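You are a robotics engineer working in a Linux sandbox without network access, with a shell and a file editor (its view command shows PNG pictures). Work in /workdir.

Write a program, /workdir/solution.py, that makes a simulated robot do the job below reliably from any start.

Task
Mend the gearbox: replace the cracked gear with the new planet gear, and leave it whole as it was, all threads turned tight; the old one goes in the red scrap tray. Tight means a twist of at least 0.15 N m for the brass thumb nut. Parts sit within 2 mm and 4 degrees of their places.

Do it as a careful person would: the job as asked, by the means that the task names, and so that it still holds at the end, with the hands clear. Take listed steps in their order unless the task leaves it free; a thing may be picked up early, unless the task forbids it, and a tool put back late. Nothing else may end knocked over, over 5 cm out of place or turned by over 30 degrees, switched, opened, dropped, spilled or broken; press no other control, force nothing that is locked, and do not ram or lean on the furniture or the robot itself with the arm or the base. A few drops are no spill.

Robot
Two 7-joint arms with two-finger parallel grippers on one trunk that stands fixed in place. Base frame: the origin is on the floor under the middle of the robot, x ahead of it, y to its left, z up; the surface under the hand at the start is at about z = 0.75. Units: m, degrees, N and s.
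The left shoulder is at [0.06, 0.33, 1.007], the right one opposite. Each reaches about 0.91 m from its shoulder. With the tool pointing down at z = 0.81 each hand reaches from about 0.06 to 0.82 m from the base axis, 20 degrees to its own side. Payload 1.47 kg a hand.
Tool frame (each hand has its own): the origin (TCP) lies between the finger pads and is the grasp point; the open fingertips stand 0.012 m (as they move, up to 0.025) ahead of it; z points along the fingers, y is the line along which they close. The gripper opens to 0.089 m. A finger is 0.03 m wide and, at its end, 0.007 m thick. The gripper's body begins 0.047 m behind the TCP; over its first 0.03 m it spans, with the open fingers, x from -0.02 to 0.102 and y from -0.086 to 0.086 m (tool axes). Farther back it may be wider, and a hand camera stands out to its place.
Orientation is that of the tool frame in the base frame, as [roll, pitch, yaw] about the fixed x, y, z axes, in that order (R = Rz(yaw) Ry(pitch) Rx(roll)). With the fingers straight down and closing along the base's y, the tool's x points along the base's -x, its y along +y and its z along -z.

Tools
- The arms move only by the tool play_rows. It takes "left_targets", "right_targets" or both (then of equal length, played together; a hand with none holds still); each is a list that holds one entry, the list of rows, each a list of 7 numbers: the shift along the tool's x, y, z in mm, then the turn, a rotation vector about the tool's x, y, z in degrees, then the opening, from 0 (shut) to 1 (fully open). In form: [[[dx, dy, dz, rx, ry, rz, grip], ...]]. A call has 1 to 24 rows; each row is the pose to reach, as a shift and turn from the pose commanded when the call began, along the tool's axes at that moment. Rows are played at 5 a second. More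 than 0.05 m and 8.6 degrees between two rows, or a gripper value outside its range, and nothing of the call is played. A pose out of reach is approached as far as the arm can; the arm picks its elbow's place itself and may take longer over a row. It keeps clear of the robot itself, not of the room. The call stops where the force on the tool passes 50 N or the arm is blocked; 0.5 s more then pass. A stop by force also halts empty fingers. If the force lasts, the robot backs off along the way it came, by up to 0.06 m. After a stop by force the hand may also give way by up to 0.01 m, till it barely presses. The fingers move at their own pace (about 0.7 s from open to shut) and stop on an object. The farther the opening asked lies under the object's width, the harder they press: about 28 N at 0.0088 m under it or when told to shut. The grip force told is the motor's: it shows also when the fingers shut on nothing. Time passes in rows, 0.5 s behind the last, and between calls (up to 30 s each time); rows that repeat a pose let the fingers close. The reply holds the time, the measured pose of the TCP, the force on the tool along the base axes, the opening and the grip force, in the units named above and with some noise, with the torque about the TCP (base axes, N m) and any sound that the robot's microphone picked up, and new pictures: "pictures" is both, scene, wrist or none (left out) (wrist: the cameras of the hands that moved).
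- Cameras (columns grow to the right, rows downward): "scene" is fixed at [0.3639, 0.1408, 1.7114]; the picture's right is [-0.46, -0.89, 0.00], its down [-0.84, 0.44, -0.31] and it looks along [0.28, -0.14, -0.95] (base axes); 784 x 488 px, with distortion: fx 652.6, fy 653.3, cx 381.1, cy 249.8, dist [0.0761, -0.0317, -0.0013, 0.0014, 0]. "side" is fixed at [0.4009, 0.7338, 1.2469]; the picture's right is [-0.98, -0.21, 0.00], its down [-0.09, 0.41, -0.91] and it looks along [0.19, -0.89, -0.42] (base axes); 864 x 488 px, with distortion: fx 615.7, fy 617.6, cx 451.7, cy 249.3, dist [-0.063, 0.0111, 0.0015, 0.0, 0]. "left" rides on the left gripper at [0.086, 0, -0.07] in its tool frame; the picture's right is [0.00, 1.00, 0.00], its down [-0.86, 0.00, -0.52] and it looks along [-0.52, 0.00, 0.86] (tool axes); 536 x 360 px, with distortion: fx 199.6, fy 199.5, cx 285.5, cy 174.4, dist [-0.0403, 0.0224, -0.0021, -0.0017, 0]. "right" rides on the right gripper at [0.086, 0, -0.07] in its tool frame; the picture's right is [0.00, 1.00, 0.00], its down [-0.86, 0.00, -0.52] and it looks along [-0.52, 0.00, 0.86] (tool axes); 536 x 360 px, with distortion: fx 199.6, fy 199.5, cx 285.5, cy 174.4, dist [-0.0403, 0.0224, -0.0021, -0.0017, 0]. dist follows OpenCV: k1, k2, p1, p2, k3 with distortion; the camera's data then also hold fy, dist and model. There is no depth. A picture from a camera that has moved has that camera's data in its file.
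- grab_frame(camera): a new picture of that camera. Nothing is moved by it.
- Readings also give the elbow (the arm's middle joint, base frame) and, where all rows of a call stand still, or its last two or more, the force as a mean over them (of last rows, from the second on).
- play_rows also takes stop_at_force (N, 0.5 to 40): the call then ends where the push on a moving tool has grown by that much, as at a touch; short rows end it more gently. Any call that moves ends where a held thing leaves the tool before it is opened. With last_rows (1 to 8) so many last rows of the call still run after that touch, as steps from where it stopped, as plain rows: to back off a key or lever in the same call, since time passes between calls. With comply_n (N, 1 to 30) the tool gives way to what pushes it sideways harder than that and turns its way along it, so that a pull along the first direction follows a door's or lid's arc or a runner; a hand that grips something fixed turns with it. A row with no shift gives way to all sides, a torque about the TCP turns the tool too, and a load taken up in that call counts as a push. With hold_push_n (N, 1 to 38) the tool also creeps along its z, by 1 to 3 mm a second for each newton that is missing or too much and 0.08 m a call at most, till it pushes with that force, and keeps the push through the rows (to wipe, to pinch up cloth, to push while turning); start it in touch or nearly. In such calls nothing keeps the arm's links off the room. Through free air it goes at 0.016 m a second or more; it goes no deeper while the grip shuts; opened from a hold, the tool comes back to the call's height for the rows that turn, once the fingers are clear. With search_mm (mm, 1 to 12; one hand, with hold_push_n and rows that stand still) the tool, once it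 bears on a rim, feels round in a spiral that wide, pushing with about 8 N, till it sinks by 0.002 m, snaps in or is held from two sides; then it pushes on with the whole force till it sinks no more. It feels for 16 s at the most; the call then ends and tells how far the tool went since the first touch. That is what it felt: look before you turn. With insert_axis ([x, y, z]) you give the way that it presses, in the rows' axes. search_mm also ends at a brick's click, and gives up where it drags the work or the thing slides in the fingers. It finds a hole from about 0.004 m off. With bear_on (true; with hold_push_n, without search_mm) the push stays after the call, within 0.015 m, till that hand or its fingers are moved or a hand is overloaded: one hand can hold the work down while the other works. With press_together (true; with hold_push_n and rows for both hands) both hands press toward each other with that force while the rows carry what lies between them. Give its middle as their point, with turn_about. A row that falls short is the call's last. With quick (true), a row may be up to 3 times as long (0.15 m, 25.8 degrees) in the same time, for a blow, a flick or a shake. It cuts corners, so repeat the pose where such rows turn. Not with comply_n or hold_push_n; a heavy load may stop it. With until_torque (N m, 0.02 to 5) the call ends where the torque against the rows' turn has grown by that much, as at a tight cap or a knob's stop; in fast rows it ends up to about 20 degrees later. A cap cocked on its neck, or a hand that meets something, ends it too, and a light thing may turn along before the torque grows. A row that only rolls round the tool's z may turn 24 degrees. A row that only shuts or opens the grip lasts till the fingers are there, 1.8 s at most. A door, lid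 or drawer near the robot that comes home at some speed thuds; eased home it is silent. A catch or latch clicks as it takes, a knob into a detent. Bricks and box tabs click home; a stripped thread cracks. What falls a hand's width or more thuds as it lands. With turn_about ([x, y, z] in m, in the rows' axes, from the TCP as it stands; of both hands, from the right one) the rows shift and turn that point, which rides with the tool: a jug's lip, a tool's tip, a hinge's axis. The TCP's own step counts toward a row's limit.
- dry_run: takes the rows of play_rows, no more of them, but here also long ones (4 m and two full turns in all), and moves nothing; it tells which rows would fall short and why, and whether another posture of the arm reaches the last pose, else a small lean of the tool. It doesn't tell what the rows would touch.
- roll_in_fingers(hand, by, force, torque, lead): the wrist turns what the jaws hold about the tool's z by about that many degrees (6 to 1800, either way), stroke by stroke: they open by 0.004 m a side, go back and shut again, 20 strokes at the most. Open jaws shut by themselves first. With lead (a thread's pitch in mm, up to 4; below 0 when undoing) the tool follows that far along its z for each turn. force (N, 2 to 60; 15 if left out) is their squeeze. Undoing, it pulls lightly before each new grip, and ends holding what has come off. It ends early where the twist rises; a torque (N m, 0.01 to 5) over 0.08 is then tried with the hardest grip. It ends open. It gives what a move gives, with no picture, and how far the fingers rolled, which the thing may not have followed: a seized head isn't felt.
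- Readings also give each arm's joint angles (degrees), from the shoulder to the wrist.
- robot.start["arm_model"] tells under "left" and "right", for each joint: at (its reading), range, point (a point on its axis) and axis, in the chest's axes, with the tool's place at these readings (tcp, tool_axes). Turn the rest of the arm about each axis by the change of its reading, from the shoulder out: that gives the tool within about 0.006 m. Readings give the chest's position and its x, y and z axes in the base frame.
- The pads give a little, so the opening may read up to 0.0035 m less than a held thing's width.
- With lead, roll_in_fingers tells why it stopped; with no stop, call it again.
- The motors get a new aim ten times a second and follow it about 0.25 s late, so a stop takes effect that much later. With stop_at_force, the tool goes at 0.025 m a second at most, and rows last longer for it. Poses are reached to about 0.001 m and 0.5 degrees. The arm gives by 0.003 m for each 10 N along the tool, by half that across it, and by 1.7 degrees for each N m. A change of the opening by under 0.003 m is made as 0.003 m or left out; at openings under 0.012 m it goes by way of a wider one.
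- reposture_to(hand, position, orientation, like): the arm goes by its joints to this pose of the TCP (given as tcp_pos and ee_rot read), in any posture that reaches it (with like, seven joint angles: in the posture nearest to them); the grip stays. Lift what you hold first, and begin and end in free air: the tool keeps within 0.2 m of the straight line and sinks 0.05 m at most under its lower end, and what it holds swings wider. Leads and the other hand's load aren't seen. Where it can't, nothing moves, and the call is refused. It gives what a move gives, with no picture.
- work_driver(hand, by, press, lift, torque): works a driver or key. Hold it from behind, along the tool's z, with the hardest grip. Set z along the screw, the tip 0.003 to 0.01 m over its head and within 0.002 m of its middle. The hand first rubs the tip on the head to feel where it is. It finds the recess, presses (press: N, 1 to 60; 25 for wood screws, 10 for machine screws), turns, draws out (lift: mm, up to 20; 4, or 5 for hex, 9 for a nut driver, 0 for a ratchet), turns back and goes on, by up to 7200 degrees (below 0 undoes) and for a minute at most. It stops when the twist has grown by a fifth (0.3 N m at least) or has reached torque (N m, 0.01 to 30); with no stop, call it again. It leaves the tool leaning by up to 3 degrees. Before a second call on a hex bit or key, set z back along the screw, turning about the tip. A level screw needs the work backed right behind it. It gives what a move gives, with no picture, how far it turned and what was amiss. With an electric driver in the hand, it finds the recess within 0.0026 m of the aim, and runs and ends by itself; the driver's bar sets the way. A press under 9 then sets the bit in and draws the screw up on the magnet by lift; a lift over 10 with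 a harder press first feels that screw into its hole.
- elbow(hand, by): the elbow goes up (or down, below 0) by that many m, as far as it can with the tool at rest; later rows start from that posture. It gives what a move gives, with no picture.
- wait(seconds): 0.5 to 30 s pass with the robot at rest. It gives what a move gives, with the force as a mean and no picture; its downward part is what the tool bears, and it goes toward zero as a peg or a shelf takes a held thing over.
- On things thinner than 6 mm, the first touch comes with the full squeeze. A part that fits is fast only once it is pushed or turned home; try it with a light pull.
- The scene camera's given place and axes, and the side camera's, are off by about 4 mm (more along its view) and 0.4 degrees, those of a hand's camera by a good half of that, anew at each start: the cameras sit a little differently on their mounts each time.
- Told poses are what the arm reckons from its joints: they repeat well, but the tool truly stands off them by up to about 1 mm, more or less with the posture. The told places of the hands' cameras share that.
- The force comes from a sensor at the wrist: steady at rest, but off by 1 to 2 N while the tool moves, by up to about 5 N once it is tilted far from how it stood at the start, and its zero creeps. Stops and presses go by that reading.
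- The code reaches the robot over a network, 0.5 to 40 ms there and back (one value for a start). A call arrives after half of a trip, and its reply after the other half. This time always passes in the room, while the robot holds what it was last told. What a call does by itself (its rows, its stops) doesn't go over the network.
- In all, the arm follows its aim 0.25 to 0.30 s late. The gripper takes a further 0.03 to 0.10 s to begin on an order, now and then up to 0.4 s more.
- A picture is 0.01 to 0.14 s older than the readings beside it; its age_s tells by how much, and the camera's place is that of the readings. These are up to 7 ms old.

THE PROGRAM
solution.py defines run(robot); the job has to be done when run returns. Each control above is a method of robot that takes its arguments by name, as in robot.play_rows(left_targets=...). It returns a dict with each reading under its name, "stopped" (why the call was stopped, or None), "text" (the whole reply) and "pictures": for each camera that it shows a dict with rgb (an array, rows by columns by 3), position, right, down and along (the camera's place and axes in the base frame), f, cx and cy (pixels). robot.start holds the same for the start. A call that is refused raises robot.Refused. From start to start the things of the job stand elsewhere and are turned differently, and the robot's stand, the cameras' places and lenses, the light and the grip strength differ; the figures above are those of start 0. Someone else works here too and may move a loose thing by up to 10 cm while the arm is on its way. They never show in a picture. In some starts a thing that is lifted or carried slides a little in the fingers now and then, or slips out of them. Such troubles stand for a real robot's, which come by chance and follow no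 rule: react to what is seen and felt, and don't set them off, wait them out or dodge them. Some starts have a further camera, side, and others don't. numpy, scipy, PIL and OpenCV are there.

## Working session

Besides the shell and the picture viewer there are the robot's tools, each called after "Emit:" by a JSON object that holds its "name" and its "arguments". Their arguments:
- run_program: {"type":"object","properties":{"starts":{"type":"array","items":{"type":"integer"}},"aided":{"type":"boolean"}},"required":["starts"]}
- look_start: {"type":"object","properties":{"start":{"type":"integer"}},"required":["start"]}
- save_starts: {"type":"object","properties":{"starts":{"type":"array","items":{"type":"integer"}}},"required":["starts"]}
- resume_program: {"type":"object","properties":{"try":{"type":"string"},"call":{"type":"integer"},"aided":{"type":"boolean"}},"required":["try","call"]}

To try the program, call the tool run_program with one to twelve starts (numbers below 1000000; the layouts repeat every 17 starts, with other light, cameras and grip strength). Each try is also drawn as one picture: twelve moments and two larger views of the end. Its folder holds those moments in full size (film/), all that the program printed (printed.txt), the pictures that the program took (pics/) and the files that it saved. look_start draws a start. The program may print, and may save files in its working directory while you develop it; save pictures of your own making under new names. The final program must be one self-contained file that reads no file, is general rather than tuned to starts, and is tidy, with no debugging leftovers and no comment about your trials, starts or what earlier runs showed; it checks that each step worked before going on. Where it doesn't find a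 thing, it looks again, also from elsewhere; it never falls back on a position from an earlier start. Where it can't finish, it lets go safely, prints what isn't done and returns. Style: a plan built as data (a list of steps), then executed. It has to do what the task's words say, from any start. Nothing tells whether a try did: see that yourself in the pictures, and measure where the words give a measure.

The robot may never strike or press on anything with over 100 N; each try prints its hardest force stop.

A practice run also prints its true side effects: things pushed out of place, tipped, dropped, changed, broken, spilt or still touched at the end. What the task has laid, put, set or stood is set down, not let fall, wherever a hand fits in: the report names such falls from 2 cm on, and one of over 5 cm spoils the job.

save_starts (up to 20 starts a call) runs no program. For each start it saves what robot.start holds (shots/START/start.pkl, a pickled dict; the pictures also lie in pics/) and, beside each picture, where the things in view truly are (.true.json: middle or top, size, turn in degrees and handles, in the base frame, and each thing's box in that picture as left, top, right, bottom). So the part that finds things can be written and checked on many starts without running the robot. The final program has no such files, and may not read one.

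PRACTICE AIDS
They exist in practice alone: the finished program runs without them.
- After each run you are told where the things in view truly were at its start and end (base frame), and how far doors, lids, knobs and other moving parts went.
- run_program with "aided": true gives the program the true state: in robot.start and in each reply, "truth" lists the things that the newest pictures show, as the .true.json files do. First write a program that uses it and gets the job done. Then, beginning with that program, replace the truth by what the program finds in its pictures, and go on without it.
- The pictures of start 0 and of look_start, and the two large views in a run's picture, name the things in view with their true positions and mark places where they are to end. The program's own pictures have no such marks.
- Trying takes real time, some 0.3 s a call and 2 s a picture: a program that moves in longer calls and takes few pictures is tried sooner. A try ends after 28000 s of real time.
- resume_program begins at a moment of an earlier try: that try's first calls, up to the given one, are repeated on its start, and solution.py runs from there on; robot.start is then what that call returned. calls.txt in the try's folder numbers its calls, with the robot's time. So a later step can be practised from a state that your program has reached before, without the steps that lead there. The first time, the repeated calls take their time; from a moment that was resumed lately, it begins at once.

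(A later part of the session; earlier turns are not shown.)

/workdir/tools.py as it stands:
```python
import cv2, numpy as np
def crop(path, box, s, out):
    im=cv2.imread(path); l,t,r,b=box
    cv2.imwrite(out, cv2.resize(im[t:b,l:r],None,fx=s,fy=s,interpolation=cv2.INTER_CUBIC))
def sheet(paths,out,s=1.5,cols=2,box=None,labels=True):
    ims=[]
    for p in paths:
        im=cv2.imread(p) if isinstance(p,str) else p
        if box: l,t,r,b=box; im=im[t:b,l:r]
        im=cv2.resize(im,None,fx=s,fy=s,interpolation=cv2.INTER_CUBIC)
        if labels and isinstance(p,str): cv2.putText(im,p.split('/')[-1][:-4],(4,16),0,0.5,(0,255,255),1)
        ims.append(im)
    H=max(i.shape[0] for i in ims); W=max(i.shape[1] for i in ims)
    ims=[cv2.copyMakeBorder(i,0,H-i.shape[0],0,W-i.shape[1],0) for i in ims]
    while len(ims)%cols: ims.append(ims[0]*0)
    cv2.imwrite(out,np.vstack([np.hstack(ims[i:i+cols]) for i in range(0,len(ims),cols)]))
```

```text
truly, at the end (base frame, m): sun gear middle [0.586, 0.08, 0.811], turned -90.0 degrees; planet gear middle [0.616, 0.08, 0.811], turned 10.0 degrees; planet gear middle [0.579, 0.177, 0.762], turned -21.0 degrees; planet gear middle [0.571, 0.054, 0.811], turned -110.0 degrees; ring gear middle [0.586, 0.08, 0.811], turned -90.0 degrees; gearbox cover middle [0.586, 0.08, 0.826], turned -90.0 degrees; brass thumb nut middle [0.616, 0.08, 0.837], turned -90.0 degrees; brass thumb nut middle [0.571, 0.106, 0.837], turned -90.0 degrees; brass thumb nut middle [0.571, 0.054, 0.837], turned -90.0 degrees; cracked gear middle [0.571, 0.106, 0.811], turned 130.0 degrees; scrap top [0.506, -0.053, 0.756], turned 55.0 degrees; glue stick middle [0.561, 0.415, 0.793], turned -90.0 degrees; gearbox leaflet middle [0.826, 0.116, 0.885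], turned -94.0 degrees; red scrap tray middle [0.506, -0.053, 0.763], turned 55.0 degrees; nozzle case middle [0.471, 0.415, 0.773], turned -90.0 degrees; cleaner bottle middle [0.561, 0.495, 0.8], turned -90.0 degrees
 0.  0. 27.] 1 -21.0 0.018 27.6 z 0.804 None
   | hardest press of base, trunk or arm so far: 36 N | stops so far: 1
carry 24.5 [ 0.  0. 27.] 0 -20.0 0.018 27.6 z 0.863 None
   | hardest press of base, trunk or arm so far: 36 N | stops so far: 1
carry 26.5 [ 1. -0. 27.] 0 -20.0 0.018 27.9 z 0.863 None
   | hardest press of base, trunk or arm so far: 36 N | stops so far: 1
carry 27.8 [ 0.  0. 26.] 0 -20.0 0.018 28.2 z 0.864 None
   | hardest press of base, trunk or arm so far: 36 N | stops so far: 1
carry 30.1 [-0.  0. 27.] 0 -21.0 0.018 27.8 z 0.863 None
   | hardest press of base, trunk or arm so far: 36 N | stops so far: 1
carry 31.3 [ 0.  1. 26.] 0 -20.0 0.018 27.9 z 0.769 None
   | hardest press of base, trunk or arm so far: 36 N | stops so far: 1
spare [0.581 0.178 0.762] 0
grip 41.1 [ 0.  0. 27.] 0 -21.0 0.018 27.7 z 0.762 None
   | taken
carry 42.1 [ 0.  0. 27.] 0 -21.0 0.018 27.9 z 0.803 None
   | hardest press of base, trunk or arm so far: 36 N | stops so far: 1
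carry 43.1 [ 0. -0. 27.] 0 -21.0 0.018 27.8 z 0.864 None
   | hardest press of base, trunk or arm so far: 36 N | stops so far: 1
carry 44.2 [ 0.  1. 27.] 0 -21.0 0.018 28.0 z 0.862 None
   | hardest press of base, trunk or arm so far: 36 N | stops so far: 1
carry 45.4 [-0.  0. 27.] 0 -21.0 0.018 27.8 z 0.864 None
   | hardest press of base, trunk or arm so far: 36 N | stops so far: 1
carry 46.9 [-0.  1. 27.] 0 -21.0 0.018 27.7 z 0.863 None
   | hardest press of base, trunk or arm so far: 36 N | stops so far: 1
carry 48.1 [-0. -0. 27.] 0 -21.0 0.018 28.1 z 0.769 None
   | hardest press of base, trunk or arm so far: 36 N | stops so far: 1
spare [0.58  0.177 0.762] 0
grip 57.1 [ 0. -0. 27.] 0 -21.0 0.018 28.0 z 0.762 None
   | taken
carry 58.1 [ 1. -0. 26.] 0 -21.0 0.018 27.5 z 0.803 None
   | hardest press of base, trunk or arm so far: 36 N | stops so far: 1
carry 59.1 [ 1.  0. 26.] 0 -20.0 0.018 27.6 z 0.864 None
   | hardest press of base, trunk or arm so far: 36 N | stops so far: 1
carry 60.4 [ 0.  0. 27.] 0 -21.0 0.018 28.1 z 0.863 None
   | hardest press of base, trunk or arm so far: 36 N | stops so far: 1
carry 61.5 [ 0.  1. 27.] 0 -21.0 0.018 27.4 z 0.863 None
   | hardest press of base, trunk or arm so far: 36 N | stops so far: 1
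carry 63.7 [ 1.  0. 27.] 1 -21.0 0.018 27.9 z 0.864 None
   | hardest press of base, trunk or arm so far: 36 N | stops so far: 1
carry 64.9 [-0.  1. 26.] 0 -21.0 0.018 28.1 z 0.769 None
   | hardest press of base, trunk or arm so far: 36 N | stops so far: 1

start 10: the program ran to its end; ended at 68 s after 63 calls; force stops 0; side effects: none; picture: runs/008_start10/film.png
truly, at the start (base frame, m): sun gear middle [0.586, 0.03, 0.811], turned -90.0 degrees; planet gear middle [0.616, 0.03, 0.811], turned 10.0 degrees; planet gear middle [0.516, -0.05, 0.762], turned 154.0 degrees; planet gear middle [0.571, 0.004, 0.811], turned -110.0 degrees; ring gear middle [0.586, 0.03, 0.811], turned -90.0 degrees; gearbox cover middle [0.586, 0.03, 0.826], turned -90.0 degrees; brass thumb nut middle [0.616, 0.03, 0.837], turned -90.0 degrees; brass thumb nut middle [0.571, 0.056, 0.837], turned -90.0 degrees; brass thumb nut middle [0.571, 0.004, 0.837], turned -90.0 degrees; cracked gear middle [0.571, 0.056, 0.811], turned 130.0 degrees; scrap top [0.695, 0.026, 0.756], turned 145.0 degrees; nozzle case middle [0.471, 0.365, 0.773], turned -90.0 degrees; glue stick middle [0.561, 0.365, 0.793], turned -90.0 degrees; grease pot middle [0.471, 0.445, 0.771], turned -90.0 degrees; cleaner bottle middle [0.561, 0.445, 0.8], turned -90.0 degrees; red scrap tray middle [0.695, 0.026, 0.763], turned 145.0 degrees
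truly, at the end (base frame, m): sun gear middle [0.586, 0.03, 0.811], turned -90.0 degrees; planet gear middle [0.616, 0.03, 0.811], turned 10.0 degrees; planet gear middle [0.516, -0.051, 0.762], turned 154.0 degrees; planet gear middle [0.571, 0.004, 0.811], turned -110.0 degrees; ring gear middle [0.586, 0.03, 0.811], turned -90.0 degrees; gearbox cover middle [0.586, 0.03, 0.826], turned -90.0 degrees; brass thumb nut middle [0.616, 0.03, 0.837], turned -90.0 degrees; brass thumb nut middle [0.571, 0.056, 0.837], turned -90.0 degrees; brass thumb nut middle [0.571, 0.004, 0.837], turned -90.0 degrees; cracked gear middle [0.571, 0.056, 0.811], turned 130.0 degrees; scrap top [0.695, 0.026, 0.756], turned 145.0 degrees; red scrap tray middle [0.695, 0.026, 0.763], turned 145.0 degrees; nozzle case middle [0.471, 0.365, 0.773], turned -90.0 degrees; glue stick middle [0.561, 0.365, 0.793], turned -90.0 degrees; gearbox leaflet middle [0.878, 0.002, 0.885], turned -90.0 degrees; grease pot middle [0.471, 0.445, 0.771], turned -90.0 degrees
177 27.8 z 0.802 None
   | hardest press of base, trunk or arm so far: 37 N | stops so far: 1
carry 27.1 [ 1. -0. 27.] 0 154.0 0.0177 27.6 z 0.863 None
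   | hardest press of base, trunk or arm so far: 37 N | stops so far: 1
carry 28.5 [-0. -1. 27.] 0 154.0 0.0177 28.2 z 0.863 None
   | hardest press of base, trunk or arm so far: 37 N | stops so far: 1
carry 29.6 [ 0. -0. 27.] 0 154.0 0.0177 27.8 z 0.863 None
   | hardest press of base, trunk or arm so far: 37 N | stops so far: 1
carry 31.0 [-0. -0. 27.] 0 154.0 0.0177 28.0 z 0.863 None
   | hardest press of base, trunk or arm so far: 37 N | stops so far: 1
carry 32.1 [ 0. -0. 27.] 0 154.0 0.0177 27.7 z 0.769 None
   | hardest press of base, trunk or arm so far: 37 N | stops so far: 1
spare [ 0.516 -0.05   0.762] 0
grip 41.5 [ 0. -0. 27.] 0 154.0 0.0177 28.0 z 0.762 None
   | taken
carry 42.5 [-0. -1. 27.] 0 154.0 0.0177 27.9 z 0.804 None
   | hardest press of base, trunk or arm so far: 37 N | stops so far: 1
carry 43.4 [-0. -0. 27.] 0 154.0 0.0177 27.5 z 0.863 None
   | hardest press of base, trunk or arm so far: 37 N | stops so far: 1
carry 44.6 [-1. -0. 27.] 0 154.0 0.0177 28.0 z 0.863 None
   | hardest press of base, trunk or arm so far: 37 N | stops so far: 1
carry 45.8 [-0. -0. 27.] 0 154.0 0.0177 28.3 z 0.863 None
   | hardest press of base, trunk or arm so far: 37 N | stops so far: 1
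carry 47.1 [ 0. -0. 27.] 0 154.0 0.0177 27.9 z 0.863 None
   | hardest press of base, trunk or arm so far: 37 N | stops so far: 1
carry 48.3 [-1. -0. 26.] 0 154.0 0.0177 27.9 z 0.77 None
   | hardest press of base, trunk or arm so far: 37 N | stops so far: 1
spare [ 0.517 -0.05   0.762] 0
grip 57.4 [ 1.  0. 27.] 0 154.0 0.0177 27.7 z 0.762 None
   | taken
carry 58.4 [ 1. -0. 26.] 0 154.0 0.0177 27.8 z 0.804 None
   | hardest press of base, trunk or arm so far: 37 N | stops so far: 1
carry 59.3 [ 1. -0. 26.] 0 154.0 0.0177 27.4 z 0.864 None
   | hardest press of base, trunk or arm so far: 37 N | stops so far: 1
carry 60.5 [ 1. -0. 26.] 0 154.0 0.0177 28.5 z 0.864 None
   | hardest press of base, trunk or arm so far: 37 N | stops so far: 1
carry 61.8 [ 1.  0. 27.] 0 154.0 0.0177 27.6 z 0.863 None
   | hardest press of base, trunk or arm so far: 37 N | stops so far: 1
carry 63.1 [ 1. -0. 26.] 0 154.0 0.0177 27.8 z 0.864 None
   | hardest press of base, trunk or arm so far: 37 N | stops so far: 1
carry 64.3 [ 0. -0. 26.] 0 154.0 0.0177 27.6 z 0.77 None
   | hardest press of base, trunk or arm so far: 37 N | stops so far: 1

start 13: the program ran to its end; ended at 74 s after 63 calls; force stops 0; side effects: none; picture: runs/008_start13/film.png
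truly, at the start (base frame, m): sun gear middle [0.586, -0.02, 0.811], turned -90.0 degrees; planet gear middle [0.616, -0.02, 0.811], turned 10.0 degrees; planet gear middle [0.426, -0.091, 0.76], turned 101.0 degrees; planet gear middle [0.571, -0.046, 0.811], turned -110.0 degrees; ring gear middle [0.586, -0.02, 0.811], turned -90.0 degrees; gearbox cover middle [0.586, -0.02, 0.826], turned -90.0 degrees; brass thumb nut middle [0.616, -0.02, 0.837], turned -90.0 degrees; brass thumb nut middle [0.571, 0.006, 0.837], turned -90.0 degrees; brass thumb nut middle [0.571, -0.046, 0.837], turned -90.0 degrees; cracked gear middle [0.571, 0.006, 0.811], turned 130.0 degrees; scrap top [0.543, 0.101, 0.756], turned -17.0 degrees; nozzle case middle [0.471, 0.315, 0.773], turned -90.0 degrees; glue stick middle [0.561, 0.315, 0.793], turned -90.0 degrees; red scrap tray middle [0.543, 0.101, 0.763], turned -17.0 degrees; grease pot middle [0.471, 0.395, 0.771], turned -90.0 degrees; cleaner bottle middle [0.561, 0.395, 0.8], turned -90.0 degrees
truly, at the end (base frame, m): sun gear middle [0.586, -0.02, 0.811], turned -90.0 degrees; planet gear middle [0.616, -0.02, 0.811], turned 10.0 degrees; planet gear middle [0.427, -0.091, 0.76], turned 100.0 degrees; planet gear middle [0.571, -0.046, 0.811], turned -110.0 degrees; ring gear middle [0.586, -0.02, 0.811], turned -90.0 degrees; gearbox cover middle [0.586, -0.02, 0.826], turned -90.0 degrees; brass thumb nut middle [0.616, -0.02, 0.837], turned -90.0 degrees; brass thumb nut middle [0.571, 0.006, 0.837], turned -90.0 degrees; brass thumb nut middle [0.571, -0.046, 0.837], turned -90.0 degrees; cracked gear middle [0.571, 0.006, 0.811], turned 130.0 degrees; scrap top [0.543, 0.101, 0.756], turned -17.0 degrees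; red scrap tray middle [0.543, 0.101, 0.763], turned -17.0 degrees; nozzle case middle [0.471, 0.315, 0.773], turned -90.0 degrees; glue stick middle [0.561, 0.315, 0.793], turned -90.0 degrees; grease pot middle [0.471, 0.395, 0.771], turned -90.0 degrees; cleaner bottle middle [0.561, 0.395, 0.8], turned -90.0 degrees
spare [ 0.426 -0.091  0.76 ] G [ 0.586 -0.02 ]
spare [ 0.426 -0.091  0.76 ] 0
grip 27.6 [ 0. -0. 26.] 0 101.0 0.0175 27.4 z 0.76 None
   | taken
carry 28.5 [-0. -0. 26.] 0 100.0 0.0175 27.9 z 0.804 None
   | stops so far: 1
carry 29.6 [ 0.  1. 26.] 0 100.0 0.0175 27.7 z 0.864 None
   | stops so far: 1
carry 30.8 [ 1.  0. 26.] 0 101.0 0.0175 27.6 z 0.864 None
   | stops so far: 1
carry 31.9 [ 1.  0. 26.] 0 101.0 0.0175 27.7 z 0.864 None
   | stops so far: 1
carry 33.2 [ 1. -0. 26.] 0 100.0 0.0175 27.7 z 0.863 None
   | stops so far: 1
carry 34.4 [-0.  0. 26.] 0 100.0 0.0175 27.9 z 0.768 None
   | stops so far: 1
spare [ 0.426 -0.092  0.76 ] 0
grip 43.5 [-0.  0. 26.] 0 101.0 0.0175 28.5 z 0.76 None
   | taken
carry 44.4 [-0.  0. 26.] 0 101.0 0.0175 27.6 z 0.804 None
   | stops so far: 1
carry 45.4 [-0. -0. 26.] 0 100.0 0.0175 27.5 z 0.864 None
   | stops so far: 1
carry 46.5 [ 0.  0. 26.] 0 100.0 0.0175 27.7 z 0.864 None
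   | stops so far: 1
carry 47.6 [-0. -0. 26.] 0 101.0 0.0175 28.1 z 0.864 None
   | stops so far: 1
carry 49.8 [-0. -0. 26.] 0 101.0 0.0175 27.8 z 0.863 None
   | stops so far: 1
carry 51.0 [ 0.  1. 26.] 0 101.0 0.0175 28.0 z 0.768 None
   | stops so far: 1
spare [ 0.426 -0.092  0.76 ] 0
grip 60.7 [-0.  0. 26.] 0 101.0 0.0175 28.7 z 0.76 None
   | taken
carry 61.8 [-0.  0. 27.] 0 100.0 0.0175 27.9 z 0.804 None
   | stops so far: 1
carry 62.8 [-1. -0. 27.] 0 101.0 0.0175 27.8 z 0.863 None
   | stops so far: 1
carry 63.9 [-0.  0. 27.] 0 100.0 0.0175 28.0 z 0.863 None
   | stops so far: 1
carry 65.1 [-1.  0. 26.] 0 100.0 0.0175 27.8 z 0.864 None
   | stops so far: 1
carry 67.2 [ 0.  0. 27.] 0 100.0 0.0175 27.2 z 0.864 None
   | stops so far: 1
carry 69.1 [-0.  1. 26.] 0 100.0 0.0175 28.0 z 0.767 None
   | stops so far: 1

start 14: the program ran to its end; ended at 71 s after 63 calls; force stops 0; side effects: none; picture: runs/008_start14/film.png
truly, at the start (base frame, m): sun gear middle [0.686, 0.08, 0.811], turned -90.0 degrees; planet gear middle [0.716, 0.08, 0.811], turned 10.0 degrees; planet gear middle [0.641, 0.215, 0.762], turned 39.0 degrees; planet gear middle [0.671, 0.054, 0.811], turned -110.0 degrees; ring gear middle [0.686, 0.08, 0.811], turned -90.0 degrees; gearbox cover middle [0.686, 0.08, 0.826], turned -90.0 degrees; brass thumb nut middle [0.716, 0.08, 0.837], turned -90.0 degrees; brass thumb nut middle [0.671, 0.106, 0.837], turned -90.0 degrees; brass thumb nut middle [0.671, 0.054, 0.837], turned -90.0 degrees; cracked gear middle [0.671, 0.106, 0.811], turned 130.0 degrees; scrap top [0.683, -0.119, 0.756], turned 150.0 degrees; nozzle case middle [0.571, 0.415, 0.773], turned -90.0 degrees; glue stick middle [0.661, 0.415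, 0.793], turned -90.0 degrees; grease pot middle [0.571, 0.495, 0.771], turned -90.0 degrees; cleaner bottle middle [0.661, 0.495, 0.8], turned -90.0 degrees
truly, at the end (base frame, m): sun gear middle [0.686, 0.08, 0.811], turned -90.0 degrees; planet gear middle [0.716, 0.08, 0.811], turned 10.0 degrees; planet gear middle [0.642, 0.215, 0.762], turned 33.0 degrees; planet gear middle [0.671, 0.054, 0.811], turned -110.0 degrees; ring gear middle [0.686, 0.08, 0.811], turned -90.0 degrees; gearbox cover middle [0.686, 0.08, 0.826], turned -90.0 degrees; brass thumb nut middle [0.716, 0.08, 0.837], turned -90.0 degrees; brass thumb nut middle [0.671, 0.106, 0.837], turned -90.0 degrees; brass thumb nut middle [0.671, 0.054, 0.837], turned -90.0 degrees; cracked gear middle [0.671, 0.106, 0.811], turned 130.0 degrees; scrap top [0.683, -0.119, 0.756], turned 150.0 degrees; glue stick middle [0.661, 0.415, 0.793], turned -90.0 degrees; nozzle case middle [0.571, 0.415, 0.773], turned -90.0 degrees; cleaner bottle middle [0.661, 0.495, 0.8], turned -90.0 degrees; grease pot middle [0.571, 0.495, 0.771], turned -90.0 degrees; red scrap tray middle [0.683, -0.119, 0.763], turned 150.0 degrees
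| taken
carry 26.4 [-0. -0. 26.] 0 39.0 0.018 27.9 z 0.805 None
   | hardest press of base, trunk or arm so far: 45 N | stops so far: 1
carry 27.4 [-0. -1. 26.] 0 39.0 0.018 27.7 z 0.863 None
   | hardest press of base, trunk or arm so far: 45 N | stops so far: 1
carry 29.2 [-0. -1. 26.] 0 39.0 0.018 27.9 z 0.865 None
   | hardest press of base, trunk or arm so far: 45 N | stops so far: 1
carry 30.4 [ 0. -0. 26.] 0 39.0 0.018 28.1 z 0.863 None
   | hardest press of base, trunk or arm so far: 45 N | stops so far: 1
carry 32.5 [-0. -1. 26.] 0 39.0 0.018 28.5 z 0.864 None
   | hardest press of base, trunk or arm so far: 45 N | stops so far: 1
carry 33.7 [ 0. -1. 26.] 0 39.0 0.018 28.0 z 0.769 None
   | hardest press of base, trunk or arm so far: 45 N | stops so far: 1
spare [0.642 0.215 0.762] 0
grip 43.4 [ 0. -0. 27.] 0 39.0 0.018 28.1 z 0.762 None
   | taken
carry 44.3 [-0. -0. 26.] 0 39.0 0.018 28.4 z 0.804 None
   | hardest press of base, trunk or arm so far: 45 N | stops so far: 1
carry 45.5 [-0. -0. 26.] 0 39.0 0.018 27.8 z 0.864 None
   | hardest press of base, trunk or arm so far: 45 N | stops so far: 1
carry 46.7 [ 0. -0. 27.] 0 39.0 0.018 27.9 z 0.863 None
   | hardest press of base, trunk or arm so far: 45 N | stops so far: 1
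carry 47.9 [-1. -1. 27.] 0 39.0 0.018 27.6 z 0.864 None
   | hardest press of base, trunk or arm so far: 45 N | stops so far: 1
carry 49.2 [-1. -1. 26.] 0 39.0 0.018 27.8 z 0.863 None
   | hardest press of base, trunk or arm so far: 45 N | stops so far: 1
carry 50.3 [-0. -1. 27.] 0 39.0 0.018 27.6 z 0.77 None
   | hardest press of base, trunk or arm so far: 45 N | stops so far: 1
spare [0.642 0.216 0.762] 0
grip 59.3 [-0. -1. 26.] 0 39.0 0.018 28.0 z 0.762 None
   | taken
carry 60.2 [ 0. -1. 26.] 1 39.0 0.018 28.0 z 0.804 None
   | hardest press of base, trunk or arm so far: 45 N | stops so far: 1
carry 61.3 [ 0. -1. 25.] 0 35.0 0.018 28.3 z 0.865 None
   | hardest press of base, trunk or arm so far: 45 N | stops so far: 1
carry 63.2 [ 0. -0. 26.] 0 35.0 0.018 28.1 z 0.865 None
   | hardest press of base, trunk or arm so far: 45 N | stops so far: 1
carry 64.3 [-0. -1. 25.] 0 36.0 0.018 28.2 z 0.865 None
   | hardest press of base, trunk or arm so far: 45 N | stops so far: 1
carry 65.6 [ 0. -1. 25.] 0 33.0 0.0177 27.7 z 0.866 None
   | hardest press of base, trunk or arm so far: 45 N | stops so far: 1
carry 66.9 [-0. -1. 26.] 0 33.0 0.0177 28.1 z 0.77 None
   | hardest press of base, trunk or arm so far: 45 N | stops so far: 1

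start 15: the program ran to its end; ended at 72 s after 63 calls; force stops 0; side effects: none; picture: runs/008_start15/film.png
truly, at the start (base frame, m): sun gear middle [0.586, 0.08, 0.811], turned -90.0 degrees; planet gear middle [0.616, 0.08, 0.811], turned 10.0 degrees; planet gear middle [0.532, -0.181, 0.762], turned -137.0 degrees; planet gear middle [0.571, 0.054, 0.811], turned -110.0 degrees; ring gear middle [0.586, 0.08, 0.811], turned -90.0 degrees; gearbox cover middle [0.586, 0.08, 0.826], turned -90.0 degrees; brass thumb nut middle [0.616, 0.08, 0.837], turned -90.0 degrees; brass thumb nut middle [0.571, 0.106, 0.837], turned -90.0 degrees; brass thumb nut middle [0.571, 0.054, 0.837], turned -90.0 degrees; cracked gear middle [0.571, 0.106, 0.811], turned 130.0 degrees; scrap top [0.705, -0.014, 0.756], turned -99.0 degrees; red scrap tray middle [0.705, -0.014, 0.763], turned -99.0 degrees; nozzle case middle [0.471, 0.415, 0.773], turned -90.0 degrees
truly, at the end (base frame, m): sun gear middle [0.586, 0.08, 0.811], turned -90.0 degrees; planet gear middle [0.616, 0.08, 0.811], turned 10.0 degrees; planet gear middle [0.532, -0.183, 0.762], turned -136.0 degrees; planet gear middle [0.571, 0.054, 0.811], turned -110.0 degrees; ring gear middle [0.586, 0.08, 0.811], turned -90.0 degrees; gearbox cover middle [0.586, 0.08, 0.826], turned -90.0 degrees; brass thumb nut middle [0.616, 0.08, 0.837], turned -90.0 degrees; brass thumb nut middle [0.571, 0.106, 0.837], turned -90.0 degrees; brass thumb nut middle [0.571, 0.054, 0.837], turned -90.0 degrees; cracked gear middle [0.571, 0.106, 0.811], turned 130.0 degrees; scrap top [0.705, -0.014, 0.756], turned -99.0 degrees; red scrap tray middle [0.705, -0.014, 0.763], turned -99.0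 degrees; nozzle case middle [0.471, 0.415, 0.773], turned -90.0 degrees; gearbox leaflet middle [0.878, 0.093, 0.885], turned -87.0 degrees; glue stick middle [0.561, 0.415, 0.793], turned -90.0 degrees
ne
   | hardest press of base, trunk or arm so far: 32 N | stops so far: 1
carry 30.0 [ 1.  0. 26.] 0 -137.0 0.0176 28.0 z 0.864 None
   | hardest press of base, trunk or arm so far: 32 N | stops so far: 1
carry 31.1 [ 1. -0. 27.] 0 -137.0 0.0176 27.7 z 0.863 None
   | hardest press of base, trunk or arm so far: 32 N | stops so far: 1
carry 32.3 [ 1. -0. 26.] 0 -137.0 0.0176 27.8 z 0.864 None
   | hardest press of base, trunk or arm so far: 32 N | stops so far: 1
carry 33.6 [ 1. -0. 26.] 0 -137.0 0.0176 28.0 z 0.864 None
   | hardest press of base, trunk or arm so far: 32 N | stops so far: 1
carry 34.8 [ 1.  0. 27.] 0 -137.0 0.0176 28.3 z 0.77 None
   | hardest press of base, trunk or arm so far: 32 N | stops so far: 1
spare [ 0.532 -0.182  0.762] 0
grip 45.2 [ 0. -0. 27.] 0 -136.0 0.0176 28.1 z 0.762 None
   | taken
carry 46.2 [ 0.  0. 27.] 0 -136.0 0.0176 27.8 z 0.803 None
   | hardest press of base, trunk or arm so far: 32 N | stops so far: 1
carry 47.2 [ 1. -0. 27.] 0 -136.0 0.0176 27.9 z 0.864 None
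   | hardest press of base, trunk or arm so far: 32 N | stops so far: 1
carry 48.4 [ 0. -0. 26.] 0 -136.0 0.0176 28.0 z 0.863 None
   | hardest press of base, trunk or arm so far: 32 N | stops so far: 1
carry 49.7 [ 0. -1. 26.] 0 -137.0 0.0176 28.1 z 0.864 None
   | hardest press of base, trunk or arm so far: 32 N | stops so far: 1
carry 51.0 [ 0. -1. 27.] 0 -137.0 0.0176 28.0 z 0.863 None
   | hardest press of base, trunk or arm so far: 32 N | stops so far: 1
carry 52.2 [-0. -0. 26.] 0 -136.0 0.0176 27.8 z 0.77 None
   | hardest press of base, trunk or arm so far: 32 N | stops so far: 1
spare [ 0.532 -0.183  0.762] 0
grip 61.3 [-0. -0. 25.] 0 -136.0 0.0176 28.0 z 0.762 None
   | taken
carry 62.3 [-0.  0. 26.] 0 -136.0 0.0176 27.9 z 0.805 None
   | hardest press of base, trunk or arm so far: 32 N | stops so far: 1
carry 63.3 [-0. -0. 25.] 0 -136.0 0.0176 28.1 z 0.865 None
   | hardest press of base, trunk or arm so far: 32 N | stops so far: 1
carry 64.4 [-1. -1. 26.] 0 -136.0 0.0176 28.0 z 0.864 None
   | hardest press of base, trunk or arm so far: 32 N | stops so far: 1
carry 65.8 [-0. -0. 25.] 0 -136.0 0.0176 28.0 z 0.864 None
   | hardest press of base, trunk or arm so far: 32 N | stops so far: 1
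carry 67.1 [-1. -0. 25.] 0 -136.0 0.0176 28.2 z 0.865 None
   | hardest press of base, trunk or arm so far: 32 N | stops so far: 1
carry 68.3 [-0.  0. 25.] 0 -136.0 0.0176 27.9 z 0.771 None
   | hardest press of base, trunk or arm so far: 32 N | stops so far: 1

start 16: the program ran to its end; ended at 74 s after 63 calls; force stops 0; side effects: none; picture: runs/008_start16/film.png
truly, at the start (base frame, m): sun gear middle [0.586, 0.08, 0.811], turned -90.0 degrees; planet gear middle [0.616, 0.08, 0.811], turned 10.0 degrees; planet gear middle [0.534, -0.052, 0.762], turned -134.0 degrees; planet gear middle [0.571, 0.054, 0.811], turned -110.0 degrees; ring gear middle [0.586, 0.08, 0.811], turned -90.0 degrees; gearbox cover middle [0.586, 0.08, 0.826], turned -90.0 degrees; brass thumb nut middle [0.616, 0.08, 0.837], turned -90.0 degrees; brass thumb nut middle [0.571, 0.106, 0.837], turned -90.0 degrees; brass thumb nut middle [0.571, 0.054, 0.837], turned -90.0 degrees; cracked gear middle [0.571, 0.106, 0.811], turned 130.0 degrees; scrap top [0.636, -0.097, 0.756], turned -8.0 degrees; nozzle case middle [0.471, 0.415, 0.773], turned -90.0 degrees
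truly, at the end (base frame, m): sun gear middle [0.586, 0.08, 0.811], turned -90.0 degrees; planet gear middle [0.616, 0.08, 0.811], turned 10.0 degrees; planet gear middle [0.535, -0.053, 0.762], turned -142.0 degrees; planet gear middle [0.571, 0.054, 0.811], turned -110.0 degrees; ring gear middle [0.586, 0.08, 0.811], turned -90.0 degrees; gearbox cover middle [0.586, 0.08, 0.826], turned -90.0 degrees; brass thumb nut middle [0.616, 0.08, 0.837], turned -90.0 degrees; brass thumb nut middle [0.571, 0.106, 0.837], turned -90.0 degrees; brass thumb nut middle [0.571, 0.054, 0.837], turned -90.0 degrees; cracked gear middle [0.571, 0.106, 0.811], turned 130.0 degrees; scrap top [0.636, -0.097, 0.756], turned -8.0 degrees; red scrap tray middle [0.636, -0.097, 0.763], turned -8.0 degrees; gearbox leaflet middle [0.854, 0.071, 0.885], turned -86.0 degrees; nozzle case middle [0.471, 0.415, 0.773], turned -90.0 degrees; glue stick middle [0.561, 0.415, 0.793], turned -90.0 degrees
spare [ 0.534 -0.052  0.762] G [0.586 0.08 ]
spare [ 0.534 -0.052  0.762] 0
grip 29.7 [-0. -0. 27.] 0 -134.0 0.018 28.3 z 0.762 None
   | taken
carry 30.7 [-0. -0. 27.] 0 -135.0 0.018 28.0 z 0.803 None
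   | stops so far: 1
carry 31.7 [-0. -1. 25.] 0 -136.0 0.018 27.5 z 0.865 None
   | stops so far: 1
carry 32.9 [-1. -0. 26.] 0 -139.0 0.018 27.9 z 0.864 None
   | stops so far: 1
carry 34.0 [-0.  0. 25.] 0 -139.0 0.018 27.4 z 0.865 None
   | stops so far: 1
carry 35.4 [-1. -0. 25.] 1 -139.0 0.018 28.0 z 0.864 None
   | stops so far: 1
carry 36.5 [-1. -1. 25.] 0 -139.0 0.018 28.2 z 0.771 None
   | stops so far: 1
spare [ 0.535 -0.052  0.762] 0
grip 45.5 [ 1. -0. 26.] 0 -139.0 0.018 27.7 z 0.762 None
   | taken
carry 46.5 [ 0. -0. 26.] 0 -140.0 0.018 28.0 z 0.805 None
   | stops so far: 1
carry 48.2 [ 1. -1. 25.] 0 -139.0 0.018 27.8 z 0.863 None
   | stops so far: 1
carry 49.6 [ 0. -0. 26.] 0 -139.0 0.018 27.5 z 0.865 None
   | stops so far: 1
carry 50.7 [ 0.  0. 25.] 0 -139.0 0.018 28.2 z 0.865 None
   | stops so far: 1
carry 52.9 [ 0. -0. 25.] 0 -139.0 0.018 27.7 z 0.865 None
   | stops so far: 1
carry 54.8 [ 1. -0. 25.] 0 -139.0 0.018 27.9 z 0.77 None
   | stops so far: 1
spare [ 0.535 -0.052  0.762] 0
grip 63.8 [ 0. -1. 26.] 0 -140.0 0.018 28.3 z 0.762 None
   | taken
carry 64.8 [ 1. -1. 26.] 0 -140.0 0.018 27.6 z 0.805 None
   | stops so far: 1
carry 65.7 [ 0. -1. 27.] 0 -140.0 0.018 28.0 z 0.863 None
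   | stops so far: 1
carry 66.9 [-0. -1. 26.] 0 -142.0 0.0175 27.6 z 0.864 None
   | stops so far: 1
carry 68.1 [ 0.  0. 27.] 0 -142.0 0.0175 27.9 z 0.863 None
   | stops so far: 1
carry 69.4 [ 1. -0. 26.] 0 -142.0 0.0175 28.1 z 0.863 None
   | stops so far: 1
carry 70.7 [ 0. -0. 26.] 0 -142.0 0.0175 28.0 z 0.77 None
   | stops so far: 1

start 17: the program ran to its end; ended at 72 s after 63 calls; force stops 0; side effects: none; picture: runs/008_start17/film.png
truly, at the start (base frame, m): sun gear middle [0.586, 0.03, 0.811], turned -90.0 degrees; planet gear middle [0.616, 0.03, 0.811], turned 10.0 degrees; planet gear middle [0.583, 0.2, 0.762], turned 28.0 degrees; planet gear middle [0.571, 0.004, 0.811], turned -110.0 degrees; ring gear middle [0.586, 0.03, 0.811], turned -90.0 degrees; gearbox cover middle [0.586, 0.03, 0.826], turned -90.0 degrees; brass thumb nut middle [0.616, 0.03, 0.837], turned -90.0 degrees; brass thumb nut middle [0.571, 0.056, 0.837], turned -90.0 degrees; brass thumb nut middle [0.571, 0.004, 0.837], turned -90.0 degrees; cracked gear middle [0.571, 0.056, 0.811], turned 130.0 degrees; scrap top [0.693, -0.154, 0.756], turned 91.0 degrees; nozzle case middle [0.471, 0.365, 0.773], turned -90.0 degrees; glue stick middle [0.561, 0.365, 0.793], turned -90.0 degrees; grease pot middle [0.471, 0.445, 0.771], turned -90.0 degrees; cleaner bottle middle [0.561, 0.445, 0.8], turned -90.0 degrees
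truly, at the end (base frame, m): sun gear middle [0.586, 0.03, 0.811], turned -90.0 degrees; planet gear middle [0.616, 0.03, 0.811], turned 10.0 degrees; planet gear middle [0.584, 0.199, 0.762], turned 29.0 degrees; planet gear middle [0.571, 0.004, 0.811], turned -110.0 degrees; ring gear middle [0.586, 0.03, 0.811], turned -90.0 degrees; gearbox cover middle [0.586, 0.03, 0.826], turned -90.0 degrees; brass thumb nut middle [0.616, 0.03, 0.837], turned -90.0 degrees; brass thumb nut middle [0.571, 0.056, 0.837], turned -90.0 degrees; brass thumb nut middle [0.571, 0.004, 0.837], turned -90.0 degrees; cracked gear middle [0.571, 0.056, 0.811], turned 130.0 degrees; scrap top [0.693, -0.154, 0.756], turned 91.0 degrees; glue stick middle [0.561, 0.365, 0.793], turned -90.0 degrees; nozzle case middle [0.471, 0.365, 0.773], turned -90.0 degrees; cleaner bottle middle [0.561, 0.445, 0.8], turned -90.0 degrees; grease pot middle [0.471, 0.445, 0.771], turned -90.0 degrees; gearbox leaflet middle [0.863, -0.001, 0.885], turned -90.0 degrees
28.0 0.0181 27.5 z 0.77 None
   | the right forearm leant on something, up to 14 N | hardest press of base, trunk or arm so far: 44 N | stops so far: 1
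spare [0.584 0.2   0.762] 0
grip 40.9 [ 0.  0. 26.] 0 28.0 0.0181 27.7 z 0.762 None
   | taken
carry 42.0 [ 1.  1. 27.] 0 28.0 0.0181 28.0 z 0.804 None
   | the right forearm leant on something, up to 12 N | hardest press of base, trunk or arm so far: 44 N | stops so far: 1
carry 43.0 [ 1. -0. 26.] 0 28.0 0.0181 27.7 z 0.864 None
   | the right forearm leant on something, up to 12 N | hardest press of base, trunk or arm so far: 44 N | stops so far: 1
carry 44.4 [ 1. -0. 27.] 0 28.0 0.0181 27.9 z 0.863 None
   | the right forearm leant on something, up to 20 N | hardest press of base, trunk or arm so far: 44 N | stops so far: 1
carry 45.6 [ 1. -0. 26.] 0 28.0 0.0181 28.0 z 0.864 None
   | the right forearm leant on something, up to 23 N | hardest press of base, trunk or arm so far: 44 N | stops so far: 1
carry 47.9 [ 1. -0. 27.] 0 28.0 0.0181 27.5 z 0.863 None
   | the right forearm leant on something, up to 22 N | hardest press of base, trunk or arm so far: 44 N | stops so far: 1
carry 49.0 [ 1. -0. 26.] 0 28.0 0.0181 28.5 z 0.769 None
   | the right forearm leant on something, up to 11 N | hardest press of base, trunk or arm so far: 44 N | stops so far: 1
spare [0.584 0.199 0.762] 0
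grip 59.0 [ 0.  0. 27.] 0 28.0 0.0181 27.9 z 0.762 None
   | taken
carry 60.0 [ 0. -0. 27.] 0 29.0 0.0181 28.2 z 0.803 None
   | the right forearm leant on something, up to 12 N | hardest press of base, trunk or arm so far: 44 N | stops so far: 1
carry 61.0 [ 0. -0. 27.] 0 29.0 0.0181 28.3 z 0.863 None
   | the right forearm leant on something, up to 12 N | hardest press of base, trunk or arm so far: 44 N | stops so far: 1
carry 63.0 [-0. -0. 26.] 0 28.0 0.0181 28.5 z 0.865 None
   | the right forearm leant on something, up to 12 N | hardest press of base, trunk or arm so far: 44 N | stops so far: 1
carry 64.2 [ 0.  0. 26.] 0 28.0 0.0181 27.5 z 0.864 None
   | the right forearm leant on something, up to 17 N | hardest press of base, trunk or arm so far: 44 N | stops so far: 1
carry 66.3 [ 1.  0. 26.] 0 28.0 0.0181 27.3 z 0.863 None
   | the right forearm leant on something, up to 18 N | hardest press of base, trunk or arm so far: 44 N | stops so far: 1
carry 67.5 [-0. -0. 26.] 0 29.0 0.0181 28.0 z 0.77 None
   | the right forearm leant on something, up to 9 N | hardest press of base, trunk or arm so far: 44 N | stops so far: 1
```

```bash
cd /workdir
python3 - <<'E'
import pickle,glob,re
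from tools import *
for s in [1,2,4,6,8,9,10,13,14,15,16,17]:
    d=pickle.load(open(f'runs/008_start{s}/s0.pkl','rb'))['last']
    t=open(f'runs/008_start{s}/printed.txt').read()
    print(s,d['right_tcp_pos'],d['right_elbow'],d['right_joint angles'],d['left_elbow'],set(re.findall(r'hardest press[^|\n]*',t)))
sheet([f'runs/008_start{s}/s0.png' for s in (1,13,16,4)],'v/a.png',1,2)
E
```

```text
1 [0.4223, -0.1791, 1.0573] [0.0471, -0.3809, 1.2999] [51.4, -18.6, -24.5, 119.1, -7.9, 78.3, -150.5] [0.005, 0.394, 1.2929] set()
2 [0.4106, -0.2088, 1.0461] [0.015, -0.367, 1.299] [30.9, -21.2, -9.8, 124.6, -3.8, 76.5, -157.6] [0.008, 0.478, 1.26] {'hardest press of base, trunk or arm so far: 35 N '}
4 [0.3247, -0.2603, 1.0978] [-0.0238, -0.4839, 1.2479] [54.4, -45.0, -24.1, 128.5, -16.8, 93.8, -144.3] [0.036, 0.4899, 1.257] {'hardest press of base, trunk or arm so far: 45 N '}
6 [0.3766, -0.2281, 1.0507] [-0.0241, -0.377, 1.289] [25.6, -29.0, -6.2, 130.2, -3.1, 78.5, -159.3] [-0.008, 0.565, 1.1772] {'hardest press of base, trunk or arm so far: 43 N '}
8 [0.3642, -0.1444, 1.0923] [0.0079, -0.376, 1.296] [38.0, -23.6, -5.2, 119.3, -2.1, 84.1, -146.5] [0.005, 0.4459, 1.2748] {'hardest press of base, trunk or arm so far: 42 N '}
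9 [0.3638, -0.1453, 1.1019] [0.009, -0.377, 1.2971] [38.4, -23.5, -5.5, 117.6, -2.2, 85.8, -146.6] [0.02, 0.5049, 1.245] {'hardest press of base, trunk or arm so far: 36 N '}
10 [0.4118, -0.1869, 1.0632] [0.0699, -0.4431, 1.282] [76.6, -28.8, -42.7, 120.0, -19.5, 82.3, -139.8] [0.0461, 0.432, 1.286] {'hardest press of base, trunk or arm so far: 37 N '}
13 [0.3234, -0.2598, 1.0881] [-0.028, -0.483, 1.2471] [53.1, -45.5, -23.5, 130.6, -16.7, 92.1, -144.6] [-0.025, 0.408, 1.2809] set()
14 [0.364, -0.1437, 1.096] [0.01, -0.3771, 1.297] [39.0, -23.4, -5.8, 118.5, -2.4, 84.8, -146.3] [-0.0312, 0.417, 1.277] {'hardest press of base, trunk or arm so far: 45 N '}
15 [0.4269, -0.1736, 1.0261] [0.052, -0.3732, 1.301] [50.2, -16.7, -23.7, 122.7, -7.4, 73.1, -150.5] [0.013, 0.4449, 1.277] {'hardest press of base, trunk or arm so far: 32 N '}
16 [0.3623, -0.1492, 1.1236] [0.0111, -0.377, 1.2973] [38.7, -23.2, -5.9, 113.8, -2.4, 89.5, -146.8] [0.0012, 0.4191, 1.2851] set()
17 [0.3438, -0.2079, 1.0986] [-0.0079, -0.438, 1.2758] [50.2, -34.9, -18.5, 124.6, -10.6, 88.8, -145.0] [0.0201, 0.5129, 1.2379] {'hardest press of base, trunk or arm so far: 44 N '}
```

View /workdir/v/a.png

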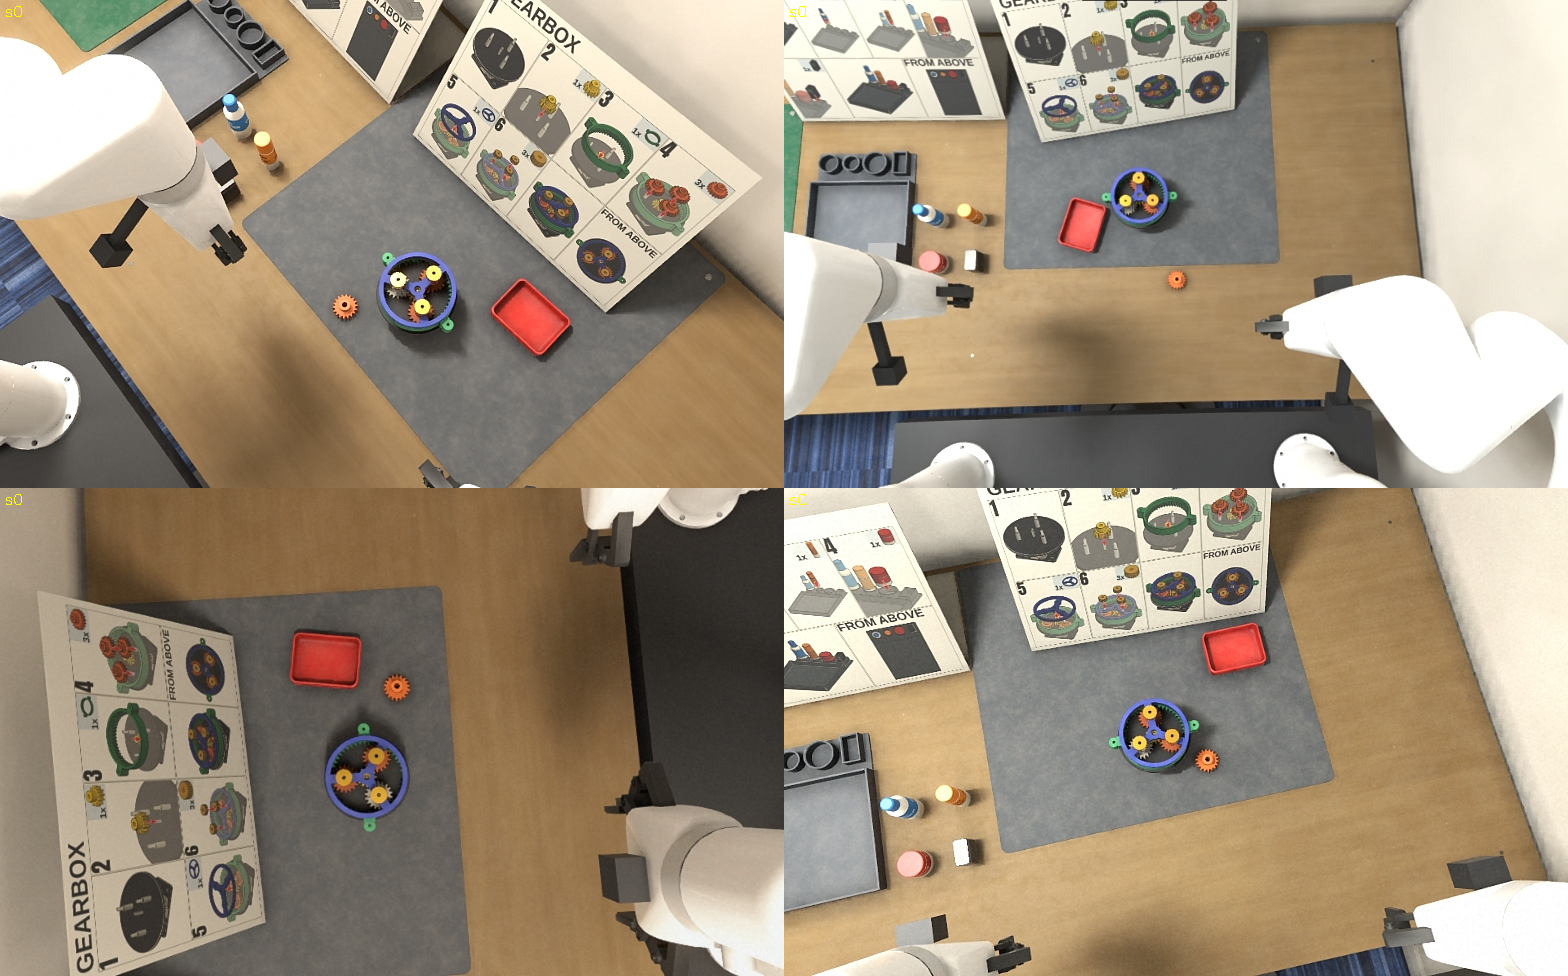

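```bash
cd /workdir
mkdir -p src; cat > src/10_view.py <<'E'
# ---------------------------------------------------------------- pictures

def unit(degrees):
    """The level unit vector at that heading."""
    a = np.radians(degrees)
    return np.array([np.cos(a), np.sin(a), 0.0])


def heading(v):
    return float(np.degrees(np.arctan2(v[1], v[0])))


def wrap(angle, period=360.0):
    return (angle + period / 2) % period - period / 2


def apart(a, b):
    """Distance between two points as seen from above."""
    return float(np.hypot(a[0] - b[0], a[1] - b[1]))


def at(point, z):
    return np.array([point[0], point[1], z], float)


class View:
    """A picture with its camera; `mount` corrects the camera's told place and axes."""

    def __init__(self, picture, mount=None):
        self.picture = picture
        self.rgb = np.asarray(picture["rgb"], np.float32)
        self.focal = np.array([picture["f"], picture.get("fy", picture["f"])], float)
        self.middle = np.array([picture["cx"], picture["cy"]], float)
        self.dist = np.array(picture.get("dist", np.zeros(5)), float)
        self.told_place = np.array(picture["position"], float)
        self.told_axes = np.array([picture[k] for k in ("right", "down", "along")], float).T
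        self.remount(np.zeros(6) if mount is None else mount)

    def remount(self, mount):
        self.place = self.told_place + self.told_axes @ mount[:3]
        self.axes = self.told_axes @ Rotation.from_rotvec(mount[3:]).as_matrix()

    def project(self, points):
        q = (np.asarray(points, float) - self.place) @ self.axes
        depth = np.maximum(q[..., 2], 1e-4)
        x, y = np.clip(q[..., 0] / depth, -2, 2), np.clip(q[..., 1] / depth, -2, 2)
        k1, k2, p1, p2, k3 = self.dist
        r2 = x * x + y * y
        radial = 1 + r2 * (k1 + r2 * (k2 + r2 * k3))
        u = x * radial + 2 * p1 * x * y + p2 * (r2 + 2 * x * x)
        v = y * radial + p1 * (r2 + 2 * y * y) + 2 * p2 * x * y
        return np.stack([u, v], -1) * self.focal + self.middle

    def sample(self, points):
        """Colours at a 2-D array of points in space, and which of them are in the picture."""
        uv = self.project(points).astype(np.float32)
        rows, cols = self.rgb.shape[:2]
        seen = (uv[..., 0] > 1) & (uv[..., 0] < cols - 2) & (uv[..., 1] > 1) & (uv[..., 1] < rows - 2)
        colours = cv2.remap(self.rgb, uv[..., 0], uv[..., 1], cv2.INTER_CUBIC, borderMode=cv2.BORDER_REPLICATE)
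        return np.clip(colours, 0, 255), seen

    def plan(self, centre, half, step):
        """The level plane through `centre`, redrawn as from straight above."""
        return Plan(self, np.asarray(centre, float), half, step)

    def around(self, centre, radii, count=72):
        """Colours on level circles about `centre`: one row for each heading."""
        spokes = np.array([unit(a) for a in np.arange(count) * 360 / count])
        return self.sample(centre + spokes[:, None] * np.asarray(radii)[None, :, None])


class Plan:
    """A top view: columns run along x, rows along y."""

    def __init__(self, view, centre, half, step):
        ticks = np.arange(-round(half / step), round(half / step) + 1) * step
        self.step = step
        self.points = centre + np.stack([*np.meshgrid(ticks, ticks), np.zeros((len(ticks),) * 2)], -1)
        self.rgb, self.seen = view.sample(self.points)

    def kernel(self, reach):
        """Coordinates of a square filter that reaches so far from its middle."""
        ticks = np.arange(-np.ceil(reach / self.step), np.ceil(reach / self.step) + 1) * self.step
        return np.meshgrid(ticks, ticks)

    def mean(self, image, mask):
        return cv2.filter2D(image.astype(np.float32), -1, (mask / mask.sum()).astype(np.float32))

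    def band(self, image, inner, outer):
        """Mean of `image` over a ring about each point."""
        r = np.hypot(*self.kernel(outer))
        return self.mean(image, (r >= inner) & (r <= outer))

    def peaks(self, score, least, spacing, most=8):
        score, found = np.where(self.seen, score, -np.inf), []
        while len(found) < most and score.max() > least:
            index = np.unravel_index(np.argmax(score), score.shape)
            found.append(self.points[index].copy())
            score[np.linalg.norm(self.points - found[-1], axis=-1) < spacing] = -np.inf
        return found
E
cat > src/00_head.py <<'E'
import cv2
import numpy as np
from scipy.optimize import least_squares
from scipy.spatial.transform import Rotation
E
cat > dev.py <<'E'
import glob,pickle,json,sys
exec(''.join(open(f).read() for f in sorted(glob.glob('/workdir/src/[0-8]*.py'))))
from tools import *
def load(p): return pickle.load(open(p,'rb'))
def bgr(a): return np.ascontiguousarray(np.clip(a,0,255).astype(np.uint8)[...,::-1])
def truth(d,name): return [t for t in d['last']['truth'] if t['name']==name]
S8=[1,2,4,6,8,9,10,13,14,15,16,17]
E
python3 - <<'E'
from dev import *
ims=[]
for s in S8:
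    for k in (0,1):
        try: d=load(f'runs/008_start{s}/cal{k}.pkl')
        except: continue
        G=truth(d,'ring gear')[0]['centre']
        ims.append(bgr(View(d['pic']).plan(at(G,0.845),0.065,0.0005).rgb))
sheet(ims,'v/a.png',1,6)
ims=[]
for s in S8:
    d=load(f'runs/008_start{s}/s0.pkl'); G=truth(d,'ring gear')[0]['centre']
    p=View(d['pic']).plan(at(G,0.752)+[-0.05,-0.1,0],0.5,0.004); ims.append(bgr(p.rgb*p.seen[...,None]))
sheet(ims,'v/b.png',1.5,4)
E
```

```text
(no output)
```

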